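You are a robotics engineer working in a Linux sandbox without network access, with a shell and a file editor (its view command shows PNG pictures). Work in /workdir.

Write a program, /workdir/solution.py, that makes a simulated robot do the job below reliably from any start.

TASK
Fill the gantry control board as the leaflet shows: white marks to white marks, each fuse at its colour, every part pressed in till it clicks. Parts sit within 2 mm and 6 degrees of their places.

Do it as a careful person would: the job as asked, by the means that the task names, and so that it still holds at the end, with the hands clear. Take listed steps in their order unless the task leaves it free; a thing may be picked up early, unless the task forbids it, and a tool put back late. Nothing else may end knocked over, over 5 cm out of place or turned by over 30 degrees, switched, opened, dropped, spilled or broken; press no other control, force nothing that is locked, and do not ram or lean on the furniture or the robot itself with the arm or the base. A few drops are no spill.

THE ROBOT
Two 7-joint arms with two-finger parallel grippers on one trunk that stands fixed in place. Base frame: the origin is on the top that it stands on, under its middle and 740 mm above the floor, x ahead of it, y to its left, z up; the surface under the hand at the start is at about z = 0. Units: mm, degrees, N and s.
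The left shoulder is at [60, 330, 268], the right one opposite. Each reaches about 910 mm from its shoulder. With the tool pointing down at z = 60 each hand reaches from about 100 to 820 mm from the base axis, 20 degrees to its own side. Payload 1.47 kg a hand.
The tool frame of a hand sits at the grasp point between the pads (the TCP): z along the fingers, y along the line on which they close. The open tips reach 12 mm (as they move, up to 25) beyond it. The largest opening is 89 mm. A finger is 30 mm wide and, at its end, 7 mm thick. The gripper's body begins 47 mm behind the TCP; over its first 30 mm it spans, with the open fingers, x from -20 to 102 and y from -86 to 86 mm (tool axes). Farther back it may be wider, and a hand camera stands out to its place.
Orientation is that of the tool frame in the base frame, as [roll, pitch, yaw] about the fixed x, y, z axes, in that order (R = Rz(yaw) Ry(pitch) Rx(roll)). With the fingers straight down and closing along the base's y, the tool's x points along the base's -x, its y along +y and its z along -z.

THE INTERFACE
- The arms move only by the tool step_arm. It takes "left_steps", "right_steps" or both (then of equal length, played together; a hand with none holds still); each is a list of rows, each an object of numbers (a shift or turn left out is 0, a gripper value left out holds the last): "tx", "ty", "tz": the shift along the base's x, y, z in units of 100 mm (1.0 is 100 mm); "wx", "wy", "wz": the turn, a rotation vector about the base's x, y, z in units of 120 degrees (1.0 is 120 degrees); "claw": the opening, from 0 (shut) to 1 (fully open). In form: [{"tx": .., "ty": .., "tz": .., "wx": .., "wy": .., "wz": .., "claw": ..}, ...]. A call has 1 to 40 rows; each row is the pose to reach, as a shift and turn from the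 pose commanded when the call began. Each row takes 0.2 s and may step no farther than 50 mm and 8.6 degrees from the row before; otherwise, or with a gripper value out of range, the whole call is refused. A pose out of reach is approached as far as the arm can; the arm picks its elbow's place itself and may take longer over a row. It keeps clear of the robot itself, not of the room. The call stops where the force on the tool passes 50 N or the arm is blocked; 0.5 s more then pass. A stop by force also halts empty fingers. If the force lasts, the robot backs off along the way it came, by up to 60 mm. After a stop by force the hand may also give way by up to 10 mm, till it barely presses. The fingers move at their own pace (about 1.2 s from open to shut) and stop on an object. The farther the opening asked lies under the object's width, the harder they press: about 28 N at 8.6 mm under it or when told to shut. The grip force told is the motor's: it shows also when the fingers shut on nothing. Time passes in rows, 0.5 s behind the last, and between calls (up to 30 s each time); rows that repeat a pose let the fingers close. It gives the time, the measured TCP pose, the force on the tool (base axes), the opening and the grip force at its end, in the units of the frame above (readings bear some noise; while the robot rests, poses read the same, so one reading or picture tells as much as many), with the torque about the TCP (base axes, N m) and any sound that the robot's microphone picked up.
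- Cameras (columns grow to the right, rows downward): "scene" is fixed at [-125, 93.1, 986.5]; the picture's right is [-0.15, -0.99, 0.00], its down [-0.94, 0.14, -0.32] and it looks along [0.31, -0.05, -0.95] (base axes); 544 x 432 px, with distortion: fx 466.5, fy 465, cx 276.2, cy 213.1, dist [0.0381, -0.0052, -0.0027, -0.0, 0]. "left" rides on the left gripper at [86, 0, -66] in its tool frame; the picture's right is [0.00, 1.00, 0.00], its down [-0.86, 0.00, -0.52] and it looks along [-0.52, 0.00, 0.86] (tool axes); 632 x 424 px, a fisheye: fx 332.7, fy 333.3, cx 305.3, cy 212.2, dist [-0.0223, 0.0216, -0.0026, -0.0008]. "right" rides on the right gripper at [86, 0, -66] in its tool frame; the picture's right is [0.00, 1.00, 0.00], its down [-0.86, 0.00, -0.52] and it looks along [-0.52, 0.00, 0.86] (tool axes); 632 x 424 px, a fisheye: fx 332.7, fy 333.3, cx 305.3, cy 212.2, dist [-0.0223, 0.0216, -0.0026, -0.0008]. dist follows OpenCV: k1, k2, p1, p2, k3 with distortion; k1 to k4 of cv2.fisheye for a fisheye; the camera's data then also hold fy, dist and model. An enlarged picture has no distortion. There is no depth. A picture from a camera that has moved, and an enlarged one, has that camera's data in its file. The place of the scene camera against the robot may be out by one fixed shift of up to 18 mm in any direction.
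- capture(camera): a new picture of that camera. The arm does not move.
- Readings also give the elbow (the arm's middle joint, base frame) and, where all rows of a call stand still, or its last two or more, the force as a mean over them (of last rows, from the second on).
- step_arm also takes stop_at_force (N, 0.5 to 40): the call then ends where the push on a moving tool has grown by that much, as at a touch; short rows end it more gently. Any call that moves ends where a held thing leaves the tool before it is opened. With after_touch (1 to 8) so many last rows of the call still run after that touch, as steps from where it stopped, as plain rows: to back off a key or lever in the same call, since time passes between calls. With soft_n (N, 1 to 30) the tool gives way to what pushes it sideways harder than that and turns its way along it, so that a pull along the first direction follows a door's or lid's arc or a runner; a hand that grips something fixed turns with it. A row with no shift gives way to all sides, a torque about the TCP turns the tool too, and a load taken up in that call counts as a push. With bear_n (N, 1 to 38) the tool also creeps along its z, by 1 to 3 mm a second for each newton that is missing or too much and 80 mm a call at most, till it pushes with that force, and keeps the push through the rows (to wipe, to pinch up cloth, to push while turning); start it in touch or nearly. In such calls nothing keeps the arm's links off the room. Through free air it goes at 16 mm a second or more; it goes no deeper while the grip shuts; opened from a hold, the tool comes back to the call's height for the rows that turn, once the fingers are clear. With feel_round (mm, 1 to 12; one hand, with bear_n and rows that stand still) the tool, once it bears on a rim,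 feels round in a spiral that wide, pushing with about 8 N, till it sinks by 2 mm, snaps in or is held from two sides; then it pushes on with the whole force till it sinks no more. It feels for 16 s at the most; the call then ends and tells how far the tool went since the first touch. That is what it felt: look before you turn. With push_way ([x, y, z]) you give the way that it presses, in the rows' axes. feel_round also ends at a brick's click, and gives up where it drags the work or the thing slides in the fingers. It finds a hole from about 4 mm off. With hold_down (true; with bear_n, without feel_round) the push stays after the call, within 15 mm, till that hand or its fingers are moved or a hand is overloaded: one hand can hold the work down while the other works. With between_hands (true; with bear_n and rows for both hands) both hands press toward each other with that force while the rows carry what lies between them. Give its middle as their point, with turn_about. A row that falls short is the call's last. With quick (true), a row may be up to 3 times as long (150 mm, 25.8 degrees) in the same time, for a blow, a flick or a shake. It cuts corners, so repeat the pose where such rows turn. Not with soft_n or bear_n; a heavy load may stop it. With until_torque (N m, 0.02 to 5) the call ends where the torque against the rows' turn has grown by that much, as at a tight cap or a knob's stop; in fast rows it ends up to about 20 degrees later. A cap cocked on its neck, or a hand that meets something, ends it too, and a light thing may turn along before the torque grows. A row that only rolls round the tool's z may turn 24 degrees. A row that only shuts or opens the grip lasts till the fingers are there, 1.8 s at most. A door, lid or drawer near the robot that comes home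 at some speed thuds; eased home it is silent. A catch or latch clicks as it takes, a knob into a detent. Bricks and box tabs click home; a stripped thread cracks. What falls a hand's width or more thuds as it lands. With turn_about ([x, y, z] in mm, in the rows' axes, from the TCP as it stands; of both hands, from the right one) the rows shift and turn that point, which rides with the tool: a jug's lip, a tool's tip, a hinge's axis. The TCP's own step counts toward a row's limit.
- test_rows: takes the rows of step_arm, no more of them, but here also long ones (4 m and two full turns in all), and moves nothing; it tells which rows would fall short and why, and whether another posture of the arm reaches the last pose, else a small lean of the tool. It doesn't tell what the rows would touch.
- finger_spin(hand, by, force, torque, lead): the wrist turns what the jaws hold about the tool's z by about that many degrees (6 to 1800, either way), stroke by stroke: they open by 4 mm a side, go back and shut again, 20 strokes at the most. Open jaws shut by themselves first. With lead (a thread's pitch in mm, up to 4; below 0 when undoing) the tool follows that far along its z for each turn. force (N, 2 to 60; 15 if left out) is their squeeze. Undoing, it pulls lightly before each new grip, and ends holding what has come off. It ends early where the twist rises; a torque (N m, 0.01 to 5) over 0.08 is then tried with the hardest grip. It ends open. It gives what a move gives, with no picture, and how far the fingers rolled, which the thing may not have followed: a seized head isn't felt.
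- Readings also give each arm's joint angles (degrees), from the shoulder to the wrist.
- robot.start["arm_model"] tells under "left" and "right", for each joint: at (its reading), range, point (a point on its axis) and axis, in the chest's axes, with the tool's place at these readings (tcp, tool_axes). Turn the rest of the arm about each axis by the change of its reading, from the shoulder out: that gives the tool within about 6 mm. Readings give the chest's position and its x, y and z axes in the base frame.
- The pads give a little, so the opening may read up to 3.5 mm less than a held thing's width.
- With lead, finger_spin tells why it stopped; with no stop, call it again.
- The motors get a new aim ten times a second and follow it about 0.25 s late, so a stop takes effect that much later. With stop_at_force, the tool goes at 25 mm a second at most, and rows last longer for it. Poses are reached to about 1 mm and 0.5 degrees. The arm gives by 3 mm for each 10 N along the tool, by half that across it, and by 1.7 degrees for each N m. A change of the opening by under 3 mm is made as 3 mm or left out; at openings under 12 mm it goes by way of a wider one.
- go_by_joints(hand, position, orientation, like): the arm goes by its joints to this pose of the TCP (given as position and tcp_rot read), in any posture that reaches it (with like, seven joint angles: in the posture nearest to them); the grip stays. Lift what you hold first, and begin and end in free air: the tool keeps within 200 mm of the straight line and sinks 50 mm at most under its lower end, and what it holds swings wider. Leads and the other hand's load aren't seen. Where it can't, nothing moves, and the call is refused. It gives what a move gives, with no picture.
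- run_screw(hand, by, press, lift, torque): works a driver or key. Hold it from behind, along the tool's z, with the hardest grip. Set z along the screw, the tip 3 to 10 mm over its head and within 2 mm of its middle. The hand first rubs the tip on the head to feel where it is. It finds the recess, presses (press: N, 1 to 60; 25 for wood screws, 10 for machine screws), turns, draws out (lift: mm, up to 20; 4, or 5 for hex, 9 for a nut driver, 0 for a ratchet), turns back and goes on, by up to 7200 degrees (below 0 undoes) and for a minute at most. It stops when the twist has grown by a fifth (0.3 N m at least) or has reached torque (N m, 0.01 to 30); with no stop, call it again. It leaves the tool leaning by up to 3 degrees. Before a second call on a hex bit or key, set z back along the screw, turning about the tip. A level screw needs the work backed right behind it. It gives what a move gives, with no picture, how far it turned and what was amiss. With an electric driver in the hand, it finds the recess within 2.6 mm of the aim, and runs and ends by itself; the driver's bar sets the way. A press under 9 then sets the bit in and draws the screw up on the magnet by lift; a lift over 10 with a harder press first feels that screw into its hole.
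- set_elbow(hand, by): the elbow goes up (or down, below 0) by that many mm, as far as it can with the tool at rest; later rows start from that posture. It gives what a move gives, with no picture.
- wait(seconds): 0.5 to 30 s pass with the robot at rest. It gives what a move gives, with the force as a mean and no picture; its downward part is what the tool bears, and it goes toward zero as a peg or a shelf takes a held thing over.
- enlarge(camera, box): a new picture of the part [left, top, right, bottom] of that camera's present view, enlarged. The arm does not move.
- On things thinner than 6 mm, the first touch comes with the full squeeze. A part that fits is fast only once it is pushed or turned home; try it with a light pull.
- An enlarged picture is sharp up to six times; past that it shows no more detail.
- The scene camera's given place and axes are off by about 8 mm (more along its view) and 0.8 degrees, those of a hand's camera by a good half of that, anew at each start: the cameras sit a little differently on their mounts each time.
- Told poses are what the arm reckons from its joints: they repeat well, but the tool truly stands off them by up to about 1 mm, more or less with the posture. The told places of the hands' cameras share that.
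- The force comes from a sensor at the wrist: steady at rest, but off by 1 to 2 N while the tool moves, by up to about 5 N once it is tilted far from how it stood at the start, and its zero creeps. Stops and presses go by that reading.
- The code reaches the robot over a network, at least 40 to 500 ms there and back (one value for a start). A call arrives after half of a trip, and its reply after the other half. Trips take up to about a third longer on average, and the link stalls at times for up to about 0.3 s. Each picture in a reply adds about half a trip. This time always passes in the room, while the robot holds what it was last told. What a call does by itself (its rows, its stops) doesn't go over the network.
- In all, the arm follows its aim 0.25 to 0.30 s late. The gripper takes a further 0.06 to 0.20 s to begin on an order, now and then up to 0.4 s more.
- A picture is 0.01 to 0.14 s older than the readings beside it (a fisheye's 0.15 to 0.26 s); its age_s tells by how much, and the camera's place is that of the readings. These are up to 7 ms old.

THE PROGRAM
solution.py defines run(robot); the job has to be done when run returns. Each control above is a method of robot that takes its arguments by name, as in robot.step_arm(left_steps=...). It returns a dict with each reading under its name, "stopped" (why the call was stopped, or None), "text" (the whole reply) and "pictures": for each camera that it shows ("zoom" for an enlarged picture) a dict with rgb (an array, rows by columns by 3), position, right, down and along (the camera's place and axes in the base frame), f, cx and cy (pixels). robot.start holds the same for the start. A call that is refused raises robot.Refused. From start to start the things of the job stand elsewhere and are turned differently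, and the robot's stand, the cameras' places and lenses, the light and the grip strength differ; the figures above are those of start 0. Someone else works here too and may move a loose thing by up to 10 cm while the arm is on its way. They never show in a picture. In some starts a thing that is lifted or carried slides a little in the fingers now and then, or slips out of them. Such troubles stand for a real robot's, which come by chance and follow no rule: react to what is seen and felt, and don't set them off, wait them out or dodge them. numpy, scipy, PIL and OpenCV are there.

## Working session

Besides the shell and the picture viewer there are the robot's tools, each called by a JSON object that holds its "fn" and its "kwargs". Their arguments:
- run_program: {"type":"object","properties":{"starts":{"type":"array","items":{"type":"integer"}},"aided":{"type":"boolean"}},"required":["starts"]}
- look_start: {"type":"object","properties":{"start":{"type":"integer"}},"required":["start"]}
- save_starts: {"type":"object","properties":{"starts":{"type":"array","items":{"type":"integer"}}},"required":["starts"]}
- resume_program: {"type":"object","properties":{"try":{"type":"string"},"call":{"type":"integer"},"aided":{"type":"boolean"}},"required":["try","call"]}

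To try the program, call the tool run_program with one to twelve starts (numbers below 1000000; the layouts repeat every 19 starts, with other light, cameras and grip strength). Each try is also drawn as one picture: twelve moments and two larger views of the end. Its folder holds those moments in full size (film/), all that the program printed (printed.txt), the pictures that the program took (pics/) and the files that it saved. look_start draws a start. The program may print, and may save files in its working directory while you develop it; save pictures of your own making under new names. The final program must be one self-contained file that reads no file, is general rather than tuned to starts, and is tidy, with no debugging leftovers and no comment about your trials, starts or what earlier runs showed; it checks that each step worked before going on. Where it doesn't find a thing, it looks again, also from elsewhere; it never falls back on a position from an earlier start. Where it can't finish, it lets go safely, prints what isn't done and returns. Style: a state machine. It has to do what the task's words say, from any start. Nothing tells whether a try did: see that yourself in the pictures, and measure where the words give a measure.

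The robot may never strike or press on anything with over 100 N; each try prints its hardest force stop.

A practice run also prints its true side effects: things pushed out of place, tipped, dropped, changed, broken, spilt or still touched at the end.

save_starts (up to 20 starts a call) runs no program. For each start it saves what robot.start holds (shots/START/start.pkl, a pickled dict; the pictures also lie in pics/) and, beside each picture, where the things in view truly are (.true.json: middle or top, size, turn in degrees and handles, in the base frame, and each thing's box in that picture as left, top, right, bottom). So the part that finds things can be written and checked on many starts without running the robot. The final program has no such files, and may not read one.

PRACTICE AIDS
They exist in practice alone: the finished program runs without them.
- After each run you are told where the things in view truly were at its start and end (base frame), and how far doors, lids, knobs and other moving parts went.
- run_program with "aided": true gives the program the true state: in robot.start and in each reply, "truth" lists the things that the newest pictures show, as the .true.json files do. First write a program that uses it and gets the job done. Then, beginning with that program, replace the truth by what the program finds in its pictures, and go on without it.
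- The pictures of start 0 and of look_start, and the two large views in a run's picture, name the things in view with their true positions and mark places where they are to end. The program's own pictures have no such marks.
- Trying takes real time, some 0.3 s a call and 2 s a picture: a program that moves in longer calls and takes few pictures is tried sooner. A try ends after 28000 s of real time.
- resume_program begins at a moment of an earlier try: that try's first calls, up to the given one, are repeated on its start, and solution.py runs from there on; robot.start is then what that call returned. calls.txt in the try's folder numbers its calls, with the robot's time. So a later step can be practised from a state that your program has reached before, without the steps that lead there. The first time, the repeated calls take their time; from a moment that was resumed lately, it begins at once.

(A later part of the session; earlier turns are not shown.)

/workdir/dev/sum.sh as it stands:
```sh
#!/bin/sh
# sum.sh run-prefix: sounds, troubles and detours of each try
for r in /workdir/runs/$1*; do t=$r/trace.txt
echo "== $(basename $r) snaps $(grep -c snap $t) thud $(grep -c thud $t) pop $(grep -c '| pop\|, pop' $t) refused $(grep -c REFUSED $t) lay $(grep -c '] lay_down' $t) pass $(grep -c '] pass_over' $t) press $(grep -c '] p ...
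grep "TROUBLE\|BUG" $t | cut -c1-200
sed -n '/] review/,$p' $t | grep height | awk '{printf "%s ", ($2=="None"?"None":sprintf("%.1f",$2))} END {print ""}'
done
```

{"fn": "run_program", "kwargs": {"starts": [1100,1101,1102,1103,1104,1105,1106,1107,1108,1109,1110,1111]}}

```text
start 1100: the program ran to its end; ended at 1326 s after 819 calls; force stops 0; side effects: none; picture: runs/039_start1100/film.png
truly, at the start (base frame, mm): purple stepper driver middle [363.0, 260.0, 12.0], turned -98.0 degrees; green terminal block middle [252.0, -242.0, 12.0], turned -77.0 degrees; purple stepper driver middle [413.0, 341.0, 12.0], turned -53.0 degrees; green terminal block middle [229.0, 73.0, 12.0], turned -170.0 degrees; purple stepper driver middle [187.0, 178.0, 12.0], turned 133.0 degrees; green terminal block middle [547.0, -221.0, 12.0], turned -64.0 degrees; red fuse middle [300.0, -95.0, 3.0], turned 21.0 degrees; blue fuse middle [464.0, -88.0, 3.0], turned -155.0 degrees; yellow fuse middle [361.0, -153.0, 19.0], turned -90.0 degrees; black relay middle [488.0, 128.0, 18.0], turned 33.0 degrees; black relay middle [285.0, 344.0, 18.0], turned 1.0 degrees; blue processor module middle [216.0, 372.0, 10.0], turned -161.0 degrees; brown capacitor middle [204.0, -135.0, 9.0], turned 157.0 degrees; pink parts holder middle [385.0, -145.0, 8.0], turned -90.0 degrees; control board leaflet middle [628.0, 126.0, 133.0], turned -92.0 degrees; dark output flange middle [352.0, 600.0, 26.0], turned -80.0 degrees
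truly, at the end (base frame, mm): purple stepper driver middle [351.0, 127.0, 26.0], turned -90.0 degrees; green terminal block middle [401.0, 175.0, 26.0], turned -90.0 degrees; purple stepper driver middle [351.0, 175.0, 26.0], turned -90.0 degrees; green terminal block middle [401.0, 127.0, 26.0], turned -90.0 degrees; purple stepper driver middle [351.0, 79.0, 26.0], turned -90.0 degrees; green terminal block middle [401.0, 79.0, 26.0], turned -91.0 degrees; red fuse middle [295.0, 76.0, 24.0], turned -90.0 degrees; blue fuse middle [295.0, 46.0, 24.0], turned 90.0 degrees; yellow fuse middle [295.0, 16.0, 24.0], turned -90.0 degrees; black relay middle [297.0, 178.0, 32.0], turned -90.0 degrees; black relay middle [297.0, 126.0, 32.0], turned -90.0 degrees; blue processor module middle [367.0, -8.0, 24.0], turned -90.0 degrees; brown capacitor middle [377.0, 36.0, 34.0], turned -90.0 degrees; pink puzzle piece middle [390.0, -425.0, 16.0], turned 176.0 degrees; red puzzle piece middle [280.0, -430.0, 16.0], turned 10.0 degrees; dark output flange middle [352.0, 600.0, 26.0], turned -80.0 degrees
DRIVER Y: injected drop.
MOTOR X: injected drop.
MOTOR Z: injected drop.
15 A: the right hand was stopped (right hand): the held thing left the tool; the commanded pose is now the measured one.
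All parts are seated.
time 1326.0 real 1638 seated 13

start 1101: the program ran to its end; ended at 2324 s after 1336 calls; force stops 0; side effects: none; picture: runs/039_start1101/film.png
truly, at the start (base frame, mm): purple stepper driver middle [178.0, 349.0, 12.0], turned -52.0 degrees; green terminal block middle [187.0, -49.0, 12.0], turned -104.0 degrees; purple stepper driver middle [409.0, 443.0, 12.0], turned 10.0 degrees; green terminal block middle [172.0, 81.0, 12.0], turned 130.0 degrees; purple stepper driver middle [204.0, 167.0, 12.0], turned 4.0 degrees; green terminal block middle [464.0, -120.0, 12.0], turned -53.0 degrees; red fuse middle [216.0, 9.0, 3.0], turned 142.0 degrees; blue fuse middle [330.0, -31.0, 9.0], turned -32.0 degrees; yellow fuse middle [314.0, -110.0, 3.0], turned 143.0 degrees; black relay middle [229.0, 318.0, 18.0], turned -4.0 degrees; black relay middle [340.0, 401.0, 18.0], turned -38.0 degrees; blue processor module middle [153.0, 426.0, 10.0], turned -107.0 degrees; brown capacitor middle [491.0, 78.0, 9.0], turned 56.0 degrees; control board leaflet middle [604.0, 89.0, 133.0], turned -90.0 degrees; pink parts holder middle [385.0, -95.0, 8.0], turned -90.0 degrees; dark output flange middle [352.0, 650.0, 26.0], turned -80.0 degrees
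truly, at the end (base frame, mm): purple stepper driver middle [351.0, 177.0, 26.0], turned -89.0 degrees; green terminal block middle [401.0, 225.0, 26.0], turned -90.0 degrees; purple stepper driver middle [351.0, 225.0, 26.0], turned -90.0 degrees; green terminal block middle [401.0, 177.0, 26.0], turned -90.0 degrees; purple stepper driver middle [351.0, 129.0, 26.0], turned -90.0 degrees; green terminal block middle [401.0, 129.0, 26.0], turned -90.0 degrees; red fuse middle [295.0, 126.0, 24.0], turned -90.0 degrees; blue fuse middle [295.0, 96.0, 24.0], turned -90.0 degrees; yellow fuse middle [295.0, 66.0, 24.0], turned 90.0 degrees; black relay middle [297.0, 228.0, 32.0], turned -90.0 degrees; black relay middle [297.0, 176.0, 32.0], turned -90.0 degrees; blue processor module middle [367.0, 42.0, 24.0], turned -90.0 degrees; brown capacitor middle [377.0, 86.0, 34.0], turned -90.0 degrees; pink puzzle piece middle [390.0, -375.0, 16.0], turned 176.0 degrees; wooden puzzle frame middle [365.0, -540.0, 9.0], turned -90.0 degrees; red puzzle piece middle [280.0, -380.0, 16.0], turned 10.0 degrees
PROCESSOR: the spot on the table is not free.
DRIVER Y: injected drop.
MOTOR Y: injected drop.
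MOTOR Z: injected drop.
2200 uF: injected drop.
20 A: injected drop.
All parts are seated.
time 2324.4 real 2757 seated 13

start 1102: the program ran to its end; ended at 3364 s after 1662 calls; force stops 0; side effects: none; picture: runs/039_start1102/film.png
truly, at the start (base frame, mm): purple stepper driver middle [117.0, 226.0, 12.0], turned -151.0 degrees; green terminal block middle [575.0, -215.0, 12.0], turned 99.0 degrees; purple stepper driver middle [84.0, 151.0, 12.0], turned -47.0 degrees; green terminal block middle [249.0, -136.0, 12.0], turned 177.0 degrees; purple stepper driver middle [259.0, 252.0, 12.0], turned -65.0 degrees; green terminal block middle [399.0, -85.0, 7.0], turned 83.0 degrees; red fuse middle [149.0, -100.0, 3.0], turned 109.0 degrees; blue fuse middle [161.0, -231.0, 3.0], turned 3.0 degrees; yellow fuse middle [466.0, -212.0, 3.0], turned -87.0 degrees; black relay middle [344.0, 241.0, 18.0], turned -160.0 degrees; black relay middle [147.0, 31.0, 18.0], turned 35.0 degrees; blue processor module middle [403.0, -5.0, 10.0], turned -108.0 degrees; brown capacitor middle [410.0, -118.0, 9.0], turned -81.0 degrees; control board leaflet middle [569.0, 52.0, 133.0], turned -90.0 degrees; pink parts holder middle [335.0, -195.0, 8.0], turned -90.0 degrees; white puzzle piece middle [380.0, -368.0, 16.0], turned 96.0 degrees
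truly, at the end (base frame, mm): purple stepper driver middle [301.0, 125.0, 26.0], turned -90.0 degrees; green terminal block middle [351.0, 29.0, 26.0], turned -90.0 degrees; purple stepper driver middle [301.0, 29.0, 26.0], turned -90.0 degrees; green terminal block middle [351.0, 77.0, 26.0], turned -90.0 degrees; purple stepper driver middle [301.0, 77.0, 26.0], turned -90.0 degrees; green terminal block middle [351.0, 125.0, 26.0], turned -90.0 degrees; red fuse middle [245.0, 26.0, 24.0], turned 90.0 degrees; blue fuse middle [245.0, -4.0, 24.0], turned 90.0 degrees; yellow fuse middle [245.0, -34.0, 24.0], turned 90.0 degrees; black relay middle [247.0, 128.0, 32.0], turned -90.0 degrees; black relay middle [247.0, 76.0, 32.0], turned -90.0 degrees; blue processor module middle [317.0, -58.0, 24.0], turned -90.0 degrees; brown capacitor middle [327.0, -14.0, 34.0], turned -90.0 degrees; pink puzzle piece middle [340.0, -475.0, 16.0], turned 176.0 degrees; dark output flange middle [302.0, 550.0, 26.0], turned -80.0 degrees; white puzzle piece middle [380.0, -368.0, 16.0], turned 96.0 degrees
PROCESSOR: injected drop.
DRIVER Y: injected drop.
DRIVER Z: injected drop.
DRIVER Z: the left hand was stopped (left hand): the held thing left the tool; the commanded pose is now the measured one.
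DRIVER Z: the left hand was stopped (left hand): the held thing left the tool; the commanded pose is now the measured one.
DRIVER Z: the right hand was stopped (right hand): the held thing left the tool; the commanded pose is now the measured one.
MOTOR X: the right fingers shut to 0 mm and not on the terminal block.
MOTOR X: injected drop.
20 A: injected drop.
10 A: injected drop.
10 A: the right fingers shut to 14 mm and not on the red fuse.
RELAY A: injected drop.
MOTOR Z: the right hand was stopped in row 6 (right hand): the held thing left the tool; the commanded pose is now the measured one.
RELAY B: injected drop.
All parts are seated.
time 3363.6 real 3390 seated 13

start 1103: the program ran to its end; ended at 1566 s after 923 calls; force stops 0; side effects: none; picture: runs/039_start1103/film.png
truly, at the start (base frame, mm): purple stepper driver middle [490.0, 310.0, 12.0], turned -59.0 degrees; green terminal block middle [263.0, 43.0, 7.0], turned -7.0 degrees; purple stepper driver middle [179.0, 215.0, 12.0], turned 16.0 degrees; green terminal block middle [504.0, 262.0, 12.0], turned 79.0 degrees; purple stepper driver middle [144.0, 394.0, 12.0], turned 19.0 degrees; green terminal block middle [273.0, -142.0, 12.0], turned 102.0 degrees; red fuse middle [219.0, 42.0, 3.0], turned 139.0 degrees; blue fuse middle [294.0, -18.0, 3.0], turned 7.0 degrees; yellow fuse middle [201.0, -121.0, 3.0], turned -80.0 degrees; black relay middle [327.0, 357.0, 18.0], turned 24.0 degrees; black relay middle [325.0, 470.0, 18.0], turned 13.0 degrees; blue processor module middle [224.0, 374.0, 10.0], turned 157.0 degrees; brown capacitor middle [256.0, -31.0, 9.0], turned -1.0 degrees; dark output flange middle [352.0, 700.0, 26.0], turned -80.0 degrees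; pink parts holder middle [385.0, -45.0, 8.0], turned -90.0 degrees; teal lobed disc middle [246.0, 646.0, 5.0], turned -58.0 degrees
truly, at the end (base frame, mm): purple stepper driver middle [351.0, 275.0, 26.0], turned -89.0 degrees; green terminal block middle [401.0, 275.0, 26.0], turned -90.0 degrees; purple stepper driver middle [351.0, 227.0, 26.0], turned -90.0 degrees; green terminal block middle [401.0, 227.0, 27.0], turned -91.0 degrees; purple stepper driver middle [351.0, 179.0, 26.0], turned -90.0 degrees; green terminal block middle [401.0, 179.0, 26.0], turned -90.0 degrees; red fuse middle [295.0, 176.0, 24.0], turned 90.0 degrees; blue fuse middle [295.0, 146.0, 24.0], turned 90.0 degrees; yellow fuse middle [295.0, 116.0, 24.0], turned -90.0 degrees; black relay middle [297.0, 278.0, 32.0], turned -90.0 degrees; black relay middle [296.0, 226.0, 33.0], turned -90.0 degrees; blue processor module middle [367.0, 92.0, 24.0], turned -90.0 degrees; brown capacitor middle [377.0, 136.0, 34.0], turned -90.0 degrees; wooden puzzle frame middle [365.0, -490.0, 9.0], turned -90.0 degrees; pink puzzle piece middle [390.0, -325.0, 16.0], turned 176.0 degrees; red puzzle piece middle [280.0, -330.0, 16.0], turned 10.0 degrees
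PROCESSOR: injected drop.
MOTOR Z: injected drop.
2200 uF: injected drop.
15 A: injected drop.
RELAY A: injected drop.
All parts are seated.
time 1565.8 real 1988 seated 13

start 1104: the program ran to its end; ended at 1680 s after 969 calls; force stops 0; side effects: none; picture: runs/039_start1104/film.png
truly, at the start (base frame, mm): purple stepper driver middle [358.0, 300.0, 12.0], turned -124.0 degrees; green terminal block middle [140.0, -220.0, 12.0], turned 13.0 degrees; purple stepper driver middle [228.0, 243.0, 12.0], turned 150.0 degrees; green terminal block middle [404.0, -42.0, 12.0], turned 135.0 degrees; purple stepper driver middle [163.0, 160.0, 12.0], turned 71.0 degrees; green terminal block middle [411.0, 86.0, 12.0], turned -14.0 degrees; red fuse middle [230.0, -127.0, 3.0], turned -50.0 degrees; blue fuse middle [364.0, -93.0, 6.0], turned 90.0 degrees; yellow fuse middle [466.0, -203.0, 3.0], turned 54.0 degrees; black relay middle [311.0, 236.0, 18.0], turned -142.0 degrees; black relay middle [297.0, 292.0, 18.0], turned -50.0 degrees; blue processor module middle [337.0, 373.0, 10.0], turned -17.0 degrees; brown capacitor middle [456.0, -258.0, 9.0], turned 26.0 degrees; control board leaflet middle [576.0, 56.0, 133.0], turned -91.0 degrees; pink parts holder middle [335.0, -195.0, 8.0], turned -90.0 degrees; white puzzle piece middle [380.0, -368.0, 16.0], turned 96.0 degrees
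truly, at the end (base frame, mm): purple stepper driver middle [301.0, 29.0, 26.0], turned -90.0 degrees; green terminal block middle [351.0, 125.0, 26.0], turned -90.0 degrees; purple stepper driver middle [301.0, 125.0, 26.0], turned -90.0 degrees; green terminal block middle [351.0, 29.0, 27.0], turned -90.0 degrees; purple stepper driver middle [301.0, 77.0, 26.0], turned -90.0 degrees; green terminal block middle [351.0, 77.0, 26.0], turned -90.0 degrees; red fuse middle [245.0, 26.0, 24.0], turned -90.0 degrees; blue fuse middle [245.0, -4.0, 24.0], turned -90.0 degrees; yellow fuse middle [245.0, -34.0, 24.0], turned -90.0 degrees; black relay middle [247.0, 76.0, 32.0], turned -90.0 degrees; black relay middle [247.0, 128.0, 32.0], turned -90.0 degrees; blue processor module middle [317.0, -58.0, 24.0], turned -90.0 degrees; brown capacitor middle [327.0, -14.0, 34.0], turned -90.0 degrees; pink puzzle piece middle [340.0, -475.0, 16.0], turned 176.0 degrees; dark output flange middle [302.0, 550.0, 26.0], turned -80.0 degrees; white puzzle piece middle [380.0, -368.0, 16.0], turned 96.0 degrees
PROCESSOR: injected drop.
DRIVER Y: injected drop.
20 A: injected drop.
15 A: injected drop.
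All parts are seated.
time 1679.8 real 1941 seated 13

start 1105: the program ran to its end; ended at 1788 s after 1087 calls; force stops 0; side effects: none; picture: runs/039_start1105/film.png
truly, at the start (base frame, mm): purple stepper driver middle [441.0, 289.0, 12.0], turned -100.0 degrees; green terminal block middle [391.0, 22.0, 12.0], turned -139.0 degrees; purple stepper driver middle [124.0, 221.0, 12.0], turned 46.0 degrees; green terminal block middle [372.0, -113.0, 7.0], turned -177.0 degrees; purple stepper driver middle [183.0, 56.0, 12.0], turned -152.0 degrees; green terminal block middle [382.0, -160.0, 12.0], turned 168.0 degrees; red fuse middle [244.0, 48.0, 15.0], turned 84.0 degrees; blue fuse middle [434.0, -15.0, 3.0], turned -148.0 degrees; yellow fuse middle [237.0, -132.0, 10.0], turned 159.0 degrees; black relay middle [370.0, 276.0, 18.0], turned -155.0 degrees; black relay middle [184.0, 131.0, 18.0], turned 30.0 degrees; blue processor module middle [28.0, 139.0, 10.0], turned 153.0 degrees; brown capacitor middle [406.0, -267.0, 9.0], turned -91.0 degrees; control board leaflet middle [579.0, 36.0, 133.0], turned -90.0 degrees; pink parts holder middle [216.0, -232.0, 8.0], turned -64.0 degrees; white puzzle piece middle [380.0, -368.0, 16.0], turned 96.0 degrees
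truly, at the end (base frame, mm): purple stepper driver middle [301.0, 125.0, 26.0], turned -90.0 degrees; green terminal block middle [351.0, 77.0, 26.0], turned -90.0 degrees; purple stepper driver middle [301.0, 77.0, 26.0], turned -91.0 degrees; green terminal block middle [351.0, 29.0, 26.0], turned -90.0 degrees; purple stepper driver middle [301.0, 29.0, 26.0], turned -90.0 degrees; green terminal block middle [351.0, 125.0, 26.0], turned -90.0 degrees; red fuse middle [245.0, 26.0, 24.0], turned -90.0 degrees; blue fuse middle [245.0, -4.0, 24.0], turned -90.0 degrees; yellow fuse middle [245.0, -34.0, 24.0], turned 90.0 degrees; black relay middle [247.0, 76.0, 32.0], turned -90.0 degrees; black relay middle [247.0, 128.0, 32.0], turned -90.0 degrees; blue processor module middle [317.0, -58.0, 25.0], turned -90.0 degrees; brown capacitor middle [327.0, -14.0, 34.0], turned -90.0 degrees; pink puzzle piece middle [340.0, -475.0, 16.0], turned 176.0 degrees; dark output flange middle [302.0, 550.0, 26.0], turned -80.0 degrees; white puzzle piece middle [380.0, -368.0, 16.0], turned 96.0 degrees
PROCESSOR: injected drop.
MOTOR Z: injected drop.
20 A: the right hand was stopped in row 7 (right hand): the held thing left the tool; the commanded pose is now the measured one.
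All parts are seated.
time 1787.6 real 2397 seated 13

start 1106: the program ran to its end; ended at 1410 s after 778 calls; force stops 0; side effects: none; picture: runs/039_start1106/film.png
truly, at the start (base frame, mm): purple stepper driver middle [368.0, 275.0, 12.0], turned -123.0 degrees; green terminal block middle [449.0, -266.0, 12.0], turned 97.0 degrees; purple stepper driver middle [424.0, 258.0, 12.0], turned 77.0 degrees; green terminal block middle [403.0, -23.0, 7.0], turned 89.0 degrees; purple stepper driver middle [167.0, 234.0, 12.0], turned 119.0 degrees; green terminal block middle [426.0, -159.0, 12.0], turned -113.0 degrees; red fuse middle [132.0, 13.0, 3.0], turned 177.0 degrees; blue fuse middle [246.0, -140.0, 3.0], turned 121.0 degrees; yellow fuse middle [153.0, -71.0, 3.0], turned -120.0 degrees; black relay middle [301.0, 215.0, 18.0], turned 177.0 degrees; black relay middle [239.0, 209.0, 18.0], turned -5.0 degrees; blue processor module middle [483.0, 329.0, 10.0], turned 140.0 degrees; brown capacitor middle [438.0, -80.0, 9.0], turned 39.0 degrees; control board leaflet middle [577.0, 33.0, 133.0], turned -90.0 degrees; dark output flange middle [302.0, 550.0, 26.0], turned -80.0 degrees; teal lobed disc middle [196.0, 496.0, 5.0], turned -58.0 degrees
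truly, at the end (base frame, mm): purple stepper driver middle [301.0, 125.0, 26.0], turned -90.0 degrees; green terminal block middle [351.0, 125.0, 26.0], turned -90.0 degrees; purple stepper driver middle [301.0, 29.0, 26.0], turned -90.0 degrees; green terminal block middle [351.0, 77.0, 26.0], turned -90.0 degrees; purple stepper driver middle [301.0, 77.0, 26.0], turned -90.0 degrees; green terminal block middle [351.0, 29.0, 26.0], turned -90.0 degrees; red fuse middle [245.0, 26.0, 24.0], turned -90.0 degrees; blue fuse middle [245.0, -4.0, 24.0], turned 90.0 degrees; yellow fuse middle [245.0, -34.0, 24.0], turned -90.0 degrees; black relay middle [247.0, 76.0, 32.0], turned -90.0 degrees; black relay middle [247.0, 128.0, 33.0], turned -90.0 degrees; blue processor module middle [317.0, -58.0, 24.0], turned -90.0 degrees; brown capacitor middle [327.0, -14.0, 34.0], turned -90.0 degrees; pink puzzle piece middle [340.0, -475.0, 16.0], turned 176.0 degrees; dark output flange middle [302.0, 550.0, 26.0], turned -80.0 degrees; white puzzle piece middle [380.0, -368.0, 16.0], turned 96.0 degrees
DRIVER Y: injected drop.
MOTOR Z: injected drop.
15 A: injected drop.
All parts are seated.
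time 1410.3 real 1605 seated 13

start 1107: the program ran to its end; ended at 1237 s after 821 calls; force stops 0; side effects: none; picture: runs/039_start1107/film.png
truly, at the start (base frame, mm): purple stepper driver middle [355.0, 313.0, 12.0], turned -16.0 degrees; green terminal block middle [442.0, -41.0, 12.0], turned -24.0 degrees; purple stepper driver middle [193.0, 296.0, 12.0], turned 165.0 degrees; green terminal block middle [201.0, -116.0, 12.0], turned -103.0 degrees; purple stepper driver middle [399.0, -83.0, 12.0], turned 90.0 degrees; green terminal block middle [122.0, 57.0, 12.0], turned -170.0 degrees; red fuse middle [327.0, -95.0, 5.0], turned 90.0 degrees; blue fuse middle [191.0, -156.0, 3.0], turned 145.0 degrees; yellow fuse middle [435.0, -152.0, 3.0], turned -3.0 degrees; black relay middle [418.0, 97.0, 18.0], turned -18.0 degrees; black relay middle [233.0, 235.0, 18.0], turned 97.0 degrees; blue processor module middle [113.0, -18.0, 10.0], turned 125.0 degrees; brown capacitor middle [423.0, 35.0, 9.0], turned -162.0 degrees; control board leaflet middle [573.0, 78.0, 133.0], turned -92.0 degrees; pink parts holder middle [388.0, -232.0, 8.0], turned -84.0 degrees; white puzzle piece middle [380.0, -368.0, 16.0], turned 96.0 degrees
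truly, at the end (base frame, mm): purple stepper driver middle [301.0, 125.0, 26.0], turned -90.0 degrees; green terminal block middle [351.0, 77.0, 26.0], turned -89.0 degrees; purple stepper driver middle [301.0, 29.0, 26.0], turned -90.0 degrees; green terminal block middle [351.0, 125.0, 26.0], turned -90.0 degrees; purple stepper driver middle [301.0, 77.0, 26.0], turned -90.0 degrees; green terminal block middle [351.0, 29.0, 26.0], turned -90.0 degrees; red fuse middle [245.0, 26.0, 24.0], turned -90.0 degrees; blue fuse middle [245.0, -4.0, 24.0], turned -90.0 degrees; yellow fuse middle [245.0, -34.0, 24.0], turned -90.0 degrees; black relay middle [247.0, 128.0, 32.0], turned -90.0 degrees; black relay middle [247.0, 76.0, 32.0], turned -90.0 degrees; blue processor module middle [317.0, -58.0, 24.0], turned -90.0 degrees; brown capacitor middle [327.0, -14.0, 34.0], turned -90.0 degrees; pink puzzle piece middle [340.0, -475.0, 16.0], turned 176.0 degrees; dark output flange middle [302.0, 550.0, 26.0], turned -80.0 degrees; white puzzle piece middle [380.0, -368.0, 16.0], turned 96.0 degrees
DRIVER X: injected drop.
MOTOR Z: injected drop.
All parts are seated.
time 1237.5 real 1614 seated 13

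start 1108: the program ran to its end; ended at 1651 s after 902 calls; force stops 0; side effects: none; picture: runs/039_start1108/film.png
truly, at the start (base frame, mm): purple stepper driver middle [275.0, 260.0, 12.0], turned 58.0 degrees; green terminal block middle [176.0, -150.0, 12.0], turned 30.0 degrees; purple stepper driver middle [377.0, 206.0, 12.0], turned -88.0 degrees; green terminal block middle [132.0, -108.0, 12.0], turned 116.0 degrees; purple stepper driver middle [302.0, 203.0, 12.0], turned 92.0 degrees; green terminal block middle [324.0, -305.0, 12.0], turned 42.0 degrees; red fuse middle [387.0, -124.0, 12.0], turned -158.0 degrees; blue fuse middle [413.0, -202.0, 3.0], turned 91.0 degrees; yellow fuse middle [412.0, -168.0, 3.0], turned -62.0 degrees; black relay middle [154.0, 27.0, 18.0], turned -21.0 degrees; black relay middle [198.0, -81.0, 18.0], turned 177.0 degrees; blue processor module middle [541.0, 209.0, 10.0], turned 106.0 degrees; brown capacitor middle [419.0, -38.0, 9.0], turned -120.0 degrees; control board leaflet middle [550.0, -50.0, 133.0], turned -93.0 degrees; pink parts holder middle [333.0, -192.0, 8.0], turned -91.0 degrees; white puzzle piece middle [380.0, -368.0, 16.0], turned 96.0 degrees
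truly, at the end (base frame, mm): purple stepper driver middle [301.0, 77.0, 26.0], turned -90.0 degrees; green terminal block middle [351.0, 77.0, 26.0], turned -90.0 degrees; purple stepper driver middle [301.0, 29.0, 26.0], turned -90.0 degrees; green terminal block middle [351.0, 125.0, 26.0], turned -90.0 degrees; purple stepper driver middle [301.0, 125.0, 26.0], turned -90.0 degrees; green terminal block middle [351.0, 29.0, 26.0], turned -90.0 degrees; red fuse middle [245.0, 26.0, 24.0], turned -90.0 degrees; blue fuse middle [245.0, -4.0, 24.0], turned -90.0 degrees; yellow fuse middle [245.0, -34.0, 24.0], turned -90.0 degrees; black relay middle [247.0, 128.0, 32.0], turned -90.0 degrees; black relay middle [247.0, 76.0, 32.0], turned -90.0 degrees; blue processor module middle [317.0, -58.0, 24.0], turned -90.0 degrees; brown capacitor middle [327.0, -14.0, 34.0], turned -90.0 degrees; pink puzzle piece middle [340.0, -475.0, 16.0], turned 176.0 degrees; dark output flange middle [302.0, 550.0, 26.0], turned -80.0 degrees; white puzzle piece middle [380.0, -368.0, 16.0], turned 96.0 degrees
PROCESSOR: injected drop.
DRIVER X: injected drop.
MOTOR Z: injected drop.
All parts are seated.
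time 1651.0 real 1854 seated 13

start 1109: the program ran to its end; ended at 1784 s after 1013 calls; force stops 0; side effects: none; picture: runs/039_start1109/film.png
truly, at the start (base frame, mm): purple stepper driver middle [276.0, 221.0, 12.0], turned -140.0 degrees; green terminal block middle [291.0, -161.0, 12.0], turned 135.0 degrees; purple stepper driver middle [470.0, 6.0, 12.0], turned -80.0 degrees; green terminal block middle [236.0, -298.0, 12.0], turned -48.0 degrees; purple stepper driver middle [206.0, 307.0, 12.0], turned -68.0 degrees; green terminal block middle [475.0, -43.0, 12.0], turned 38.0 degrees; red fuse middle [511.0, -202.0, 3.0], turned -121.0 degrees; blue fuse middle [449.0, -230.0, 3.0], turned 100.0 degrees; yellow fuse middle [307.0, -258.0, 3.0], turned 178.0 degrees; black relay middle [360.0, 256.0, 18.0], turned 98.0 degrees; black relay middle [221.0, 237.0, 18.0], turned -107.0 degrees; blue processor module middle [337.0, 363.0, 10.0], turned -145.0 degrees; brown capacitor middle [218.0, -111.0, 9.0], turned 179.0 degrees; control board leaflet middle [621.0, 48.0, 133.0], turned -91.0 degrees; pink parts holder middle [385.0, -195.0, 8.0], turned -90.0 degrees; white puzzle piece middle [430.0, -368.0, 16.0], turned 96.0 degrees
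truly, at the end (base frame, mm): purple stepper driver middle [351.0, 77.0, 26.0], turned -91.0 degrees; green terminal block middle [401.0, 125.0, 26.0], turned -90.0 degrees; purple stepper driver middle [351.0, 125.0, 26.0], turned -90.0 degrees; green terminal block middle [401.0, 77.0, 26.0], turned -90.0 degrees; purple stepper driver middle [351.0, 29.0, 26.0], turned -91.0 degrees; green terminal block middle [401.0, 29.0, 26.0], turned -90.0 degrees; red fuse middle [295.0, 26.0, 24.0], turned 90.0 degrees; blue fuse middle [295.0, -4.0, 24.0], turned -90.0 degrees; yellow fuse middle [295.0, -34.0, 24.0], turned -90.0 degrees; black relay middle [297.0, 128.0, 32.0], turned -90.0 degrees; black relay middle [297.0, 76.0, 32.0], turned -90.0 degrees; blue processor module middle [367.0, -58.0, 25.0], turned -90.0 degrees; brown capacitor middle [378.0, -13.0, 34.0], turned -90.0 degrees; dark output flange middle [352.0, 550.0, 26.0], turned -80.0 degrees; pink puzzle piece middle [390.0, -475.0, 16.0], turned 176.0 degrees; red puzzle piece middle [280.0, -480.0, 16.0], turned 10.0 degrees
DRIVER Y: injected drop.
DRIVER Z: injected drop.
MOTOR X: injected drop.
MOTOR Z: injected drop.
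10 A: injected drop.
All parts are seated.
time 1783.6 real 2129 seated 13

start 1110: the program ran to its end; ended at 1569 s after 1004 calls; force stops 0; side effects: none; picture: runs/039_start1110/film.png
truly, at the start (base frame, mm): purple stepper driver middle [334.0, 371.0, 12.0], turned 17.0 degrees; green terminal block middle [560.0, -120.0, 12.0], turned -26.0 degrees; purple stepper driver middle [183.0, 269.0, 12.0], turned -90.0 degrees; green terminal block middle [240.0, 47.0, 12.0], turned -63.0 degrees; purple stepper driver middle [245.0, 354.0, 12.0], turned 112.0 degrees; green terminal block middle [466.0, 145.0, 12.0], turned 179.0 degrees; red fuse middle [401.0, 76.0, 15.0], turned 108.0 degrees; blue fuse middle [338.0, 61.0, 8.0], turned 90.0 degrees; yellow fuse middle [461.0, 87.0, 3.0], turned 17.0 degrees; black relay middle [319.0, 431.0, 18.0], turned 30.0 degrees; black relay middle [150.0, 402.0, 18.0], turned -94.0 degrees; blue processor module middle [434.0, 384.0, 10.0], turned -53.0 degrees; brown capacitor middle [202.0, -56.0, 9.0], turned 170.0 degrees; pink parts holder middle [385.0, -45.0, 8.0], turned -90.0 degrees; control board leaflet middle [607.0, 129.0, 133.0], turned -89.0 degrees; dark output flange middle [352.0, 700.0, 26.0], turned -80.0 degrees
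truly, at the end (base frame, mm): purple stepper driver middle [351.0, 179.0, 26.0], turned -90.0 degrees; green terminal block middle [401.0, 179.0, 26.0], turned -91.0 degrees; purple stepper driver middle [351.0, 227.0, 26.0], turned -89.0 degrees; green terminal block middle [401.0, 275.0, 26.0], turned -90.0 degrees; purple stepper driver middle [351.0, 275.0, 26.0], turned -90.0 degrees; green terminal block middle [401.0, 227.0, 26.0], turned -90.0 degrees; red fuse middle [295.0, 176.0, 24.0], turned 90.0 degrees; blue fuse middle [295.0, 146.0, 24.0], turned 90.0 degrees; yellow fuse middle [295.0, 116.0, 24.0], turned 90.0 degrees; black relay middle [297.0, 278.0, 32.0], turned -90.0 degrees; black relay middle [297.0, 226.0, 32.0], turned -90.0 degrees; blue processor module middle [367.0, 92.0, 24.0], turned -90.0 degrees; brown capacitor middle [377.0, 136.0, 34.0], turned -90.0 degrees; wooden puzzle frame middle [365.0, -490.0, 9.0], turned -90.0 degrees; pink puzzle piece middle [390.0, -325.0, 16.0], turned 176.0 degrees; red puzzle piece middle [280.0, -330.0, 16.0], turned 10.0 degrees
PROCESSOR: injected drop.
20 A: injected drop.
15 A: injected drop.
RELAY A: injected drop.
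All parts are seated.
time 1569.2 real 1975 seated 13

start 1111: the program ran to its end; ended at 1436 s after 911 calls; force stops 0; side effects: none; picture: runs/039_start1111/film.png
truly, at the start (base frame, mm): purple stepper driver middle [327.0, 309.0, 12.0], turned 8.0 degrees; green terminal block middle [84.0, -26.0, 12.0], turned -132.0 degrees; purple stepper driver middle [393.0, 114.0, 12.0], turned 21.0 degrees; green terminal block middle [413.0, -264.0, 12.0], turned -66.0 degrees; purple stepper driver middle [403.0, -93.0, 12.0], turned 169.0 degrees; green terminal block middle [265.0, -179.0, 7.0], turned -77.0 degrees; red fuse middle [243.0, -75.0, 15.0], turned 65.0 degrees; blue fuse middle [155.0, -174.0, 3.0], turned -57.0 degrees; yellow fuse middle [227.0, -146.0, 3.0], turned -110.0 degrees; black relay middle [417.0, 238.0, 18.0], turned -179.0 degrees; black relay middle [172.0, 221.0, 18.0], turned -2.0 degrees; blue processor module middle [282.0, 271.0, 10.0], turned -168.0 degrees; brown capacitor middle [202.0, -239.0, 9.0], turned -26.0 degrees; control board leaflet middle [564.0, 40.0, 133.0], turned -90.0 degrees; pink parts holder middle [335.0, -195.0, 8.0], turned -90.0 degrees; white puzzle piece middle [380.0, -368.0, 16.0], turned 96.0 degrees
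truly, at the end (base frame, mm): purple stepper driver middle [301.0, 29.0, 26.0], turned -91.0 degrees; green terminal block middle [351.0, 77.0, 26.0], turned -91.0 degrees; purple stepper driver middle [301.0, 77.0, 26.0], turned -90.0 degrees; green terminal block middle [351.0, 29.0, 26.0], turned -90.0 degrees; purple stepper driver middle [301.0, 125.0, 26.0], turned -90.0 degrees; green terminal block middle [351.0, 125.0, 26.0], turned -90.0 degrees; red fuse middle [245.0, 26.0, 24.0], turned -90.0 degrees; blue fuse middle [245.0, -4.0, 24.0], turned -90.0 degrees; yellow fuse middle [245.0, -34.0, 24.0], turned -90.0 degrees; black relay middle [247.0, 128.0, 32.0], turned -90.0 degrees; black relay middle [247.0, 76.0, 32.0], turned -90.0 degrees; blue processor module middle [317.0, -58.0, 24.0], turned -90.0 degrees; brown capacitor middle [327.0, -14.0, 34.0], turned -90.0 degrees; pink puzzle piece middle [340.0, -475.0, 16.0], turned 176.0 degrees; dark output flange middle [302.0, 550.0, 26.0], turned -80.0 degrees; white puzzle piece middle [380.0, -368.0, 16.0], turned 96.0 degrees
DRIVER X: injected drop.
DRIVER Z: injected drop.
MOTOR Y: injected drop.
MOTOR Y: the right hand was stopped (right hand): the held thing left the tool; the commanded pose is now the measured one.
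All parts are seated.
time 1435.7 real 1876 seated 13
```

```bash
cd /workdir; cp -r src /tmp/src_039; dev/sum.sh 039
```

```text
== 039_start1100 snaps 13 thud 0 pop 0 refused 1 lay 1 pass 6 press 1 search 4 survey 1 review 1 bears 14
  TROUBLE injected drop
  TROUBLE injected drop
  TROUBLE injected drop
  TROUBLE the right hand was stopped (right hand): the held thing left the tool; the commanded pose is now the measured one
1.0 0.8 0.9 0.8 None 0.5 0.4 0.7 0.7 0.9 0.6 0.3 0.4 0.3 
== 039_start1101 snaps 13 thud 1 pop 0 refused 2 lay 6 pass 10 press 0 search 6 survey 6 review 2 bears 13
  TROUBLE the spot on the table is not free
  TROUBLE injected drop
  TROUBLE injected drop
  TROUBLE injected drop
  TROUBLE injected drop
  TROUBLE injected drop
1.0 0.7 1.2 0.9 0.6 None 0.9 0.7 0.5 0.2 0.2 0.5 0.4 -0.2 0.4 0.8 1.5 0.8 None 0.7 0.8 0.3 0.5 None 0.6 0.2 0.5 0.4 0.6 
== 039_start1102 snaps 13 thud 0 pop 0 refused 3 lay 2 pass 15 press 0 search 12 survey 1 review 2 bears 13
  TROUBLE injected drop
  TROUBLE injected drop
  TROUBLE injected drop
  TROUBLE the left hand was stopped (left hand): the held thing left the tool; the commanded pose is now the measured one
  TROUBLE the left hand was stopped (left hand): the held thing left the tool; the commanded pose is now the measured one
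  TROUBLE the right hand was stopped (right hand): the held thing left the tool; the commanded pose is now the measured one
  TROUBLE the right fingers shut to 0 mm and not on the terminal block
  TROUBLE injected drop
  TROUBLE injected drop
  TROUBLE injected drop
  TROUBLE the right fingers shut to 14 mm and not on the red fuse
  TROUBLE injected drop
  TROUBLE the right hand was stopped in row 6 (right hand): the held thing left the tool; the commanded pose is now the measured one
  TROUBLE injected drop
0.9 0.7 0.3 0.5 0.5 0.5 1.1 0.2 -0.0 0.1 0.4 0.9 0.5 0.9 0.7 0.3 0.5 None 0.4 -0.3 0.5 None 0.2 0.1 0.2 0.4 0.3 0.4 
== 039_start1103 snaps 13 thud 0 pop 0 refused 2 lay 0 pass 10 press 0 search 6 survey 1 review 1 bears 13
  TROUBLE injected drop
  TROUBLE injected drop
  TROUBLE injected drop
  TROUBLE injected drop
  TROUBLE injected drop
1.2 0.7 0.5 None 0.8 0.4 0.7 0.6 0.3 0.1 0.5 None 0.4 0.2 -0.2 
== 039_start1104 snaps 13 thud 0 pop 0 refused 4 lay 3 pass 8 press 0 search 6 survey 1 review 1 bears 14
  TROUBLE injected drop
  TROUBLE injected drop
  TROUBLE injected drop
  TROUBLE injected drop
0.9 1.0 0.9 0.3 None 0.5 0.8 0.9 0.7 -0.4 -0.2 0.2 0.5 0.3 
== 039_start1105 snaps 13 thud 0 pop 0 refused 2 lay 3 pass 7 press 0 search 8 survey 5 review 2 bears 13
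  TROUBLE injected drop
  TROUBLE injected drop
  TROUBLE the right hand was stopped in row 7 (right hand): the held thing left the tool; the commanded pose is now the measured one
1.0 0.6 0.6 0.8 0.7 0.9 0.9 0.7 0.3 0.3 0.6 0.2 1.7 0.9 0.5 0.8 0.5 0.6 0.9 1.1 0.5 0.1 0.5 0.7 0.1 1.7 
== 039_start1106 snaps 13 thud 0 pop 0 refused 3 lay 0 pass 8 press 0 search 3 survey 1 review 1 bears 13
  TROUBLE injected drop
  TROUBLE injected drop
  TROUBLE injected drop
0.5 0.8 0.8 0.9 None 0.7 0.5 0.9 0.4 None 0.4 0.3 0.9 0.9 0.2 
== 039_start1107 snaps 13 thud 0 pop 0 refused 2 lay 3 pass 6 press 0 search 3 survey 1 review 1 bears 13
  TROUBLE injected drop
  TROUBLE injected drop
0.6 0.9 1.1 1.1 None 0.6 0.6 0.9 0.6 0.7 1.0 -0.0 0.5 -0.0 
== 039_start1108 snaps 13 thud 0 pop 0 refused 3 lay 6 pass 6 press 0 search 3 survey 1 review 1 bears 13
  TROUBLE injected drop
  TROUBLE injected drop
  TROUBLE injected drop
0.7 0.8 0.5 0.9 0.3 0.4 0.7 1.2 0.7 0.2 0.5 0.4 0.2 
== 039_start1109 snaps 13 thud 0 pop 0 refused 5 lay 4 pass 9 press 0 search 5 survey 1 review 1 bears 13
  TROUBLE injected drop
  TROUBLE injected drop
  TROUBLE injected drop
  TROUBLE injected drop
  TROUBLE injected drop
1.1 0.7 0.4 0.8 0.5 0.6 0.6 0.7 0.5 0.7 0.7 0.4 0.4 
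== 039_start1110 snaps 13 thud 0 pop 0 refused 2 lay 4 pass 8 press 2 search 4 survey 1 review 2 bears 15
  TROUBLE injected drop
  TROUBLE injected drop
  TROUBLE injected drop
  TROUBLE injected drop
3.9 4.1 0.5 0.6 0.6 0.6 0.3 2.7 None 1.8 0.8 0.5 None 0.5 0.4 0.1 0.6 0.4 0.5 0.3 0.6 -1.8 0.3 0.5 None 0.5 0.8 0.4 None 0.4 0.4 0.1 0.7 
== 039_start1111 snaps 13 thud 0 pop 0 refused 2 lay 2 pass 9 press 1 search 4 survey 1 review 1 bears 14
  TROUBLE injected drop
  TROUBLE injected drop
  TROUBLE injected drop
  TROUBLE the right hand was stopped (right hand): the held thing left the tool; the commanded pose is now the measured one
0.9 0.7 0.5 0.4 0.5 0.5 0.6 None 0.2 0.5 0.2 0.5 0.4 0.3 
```

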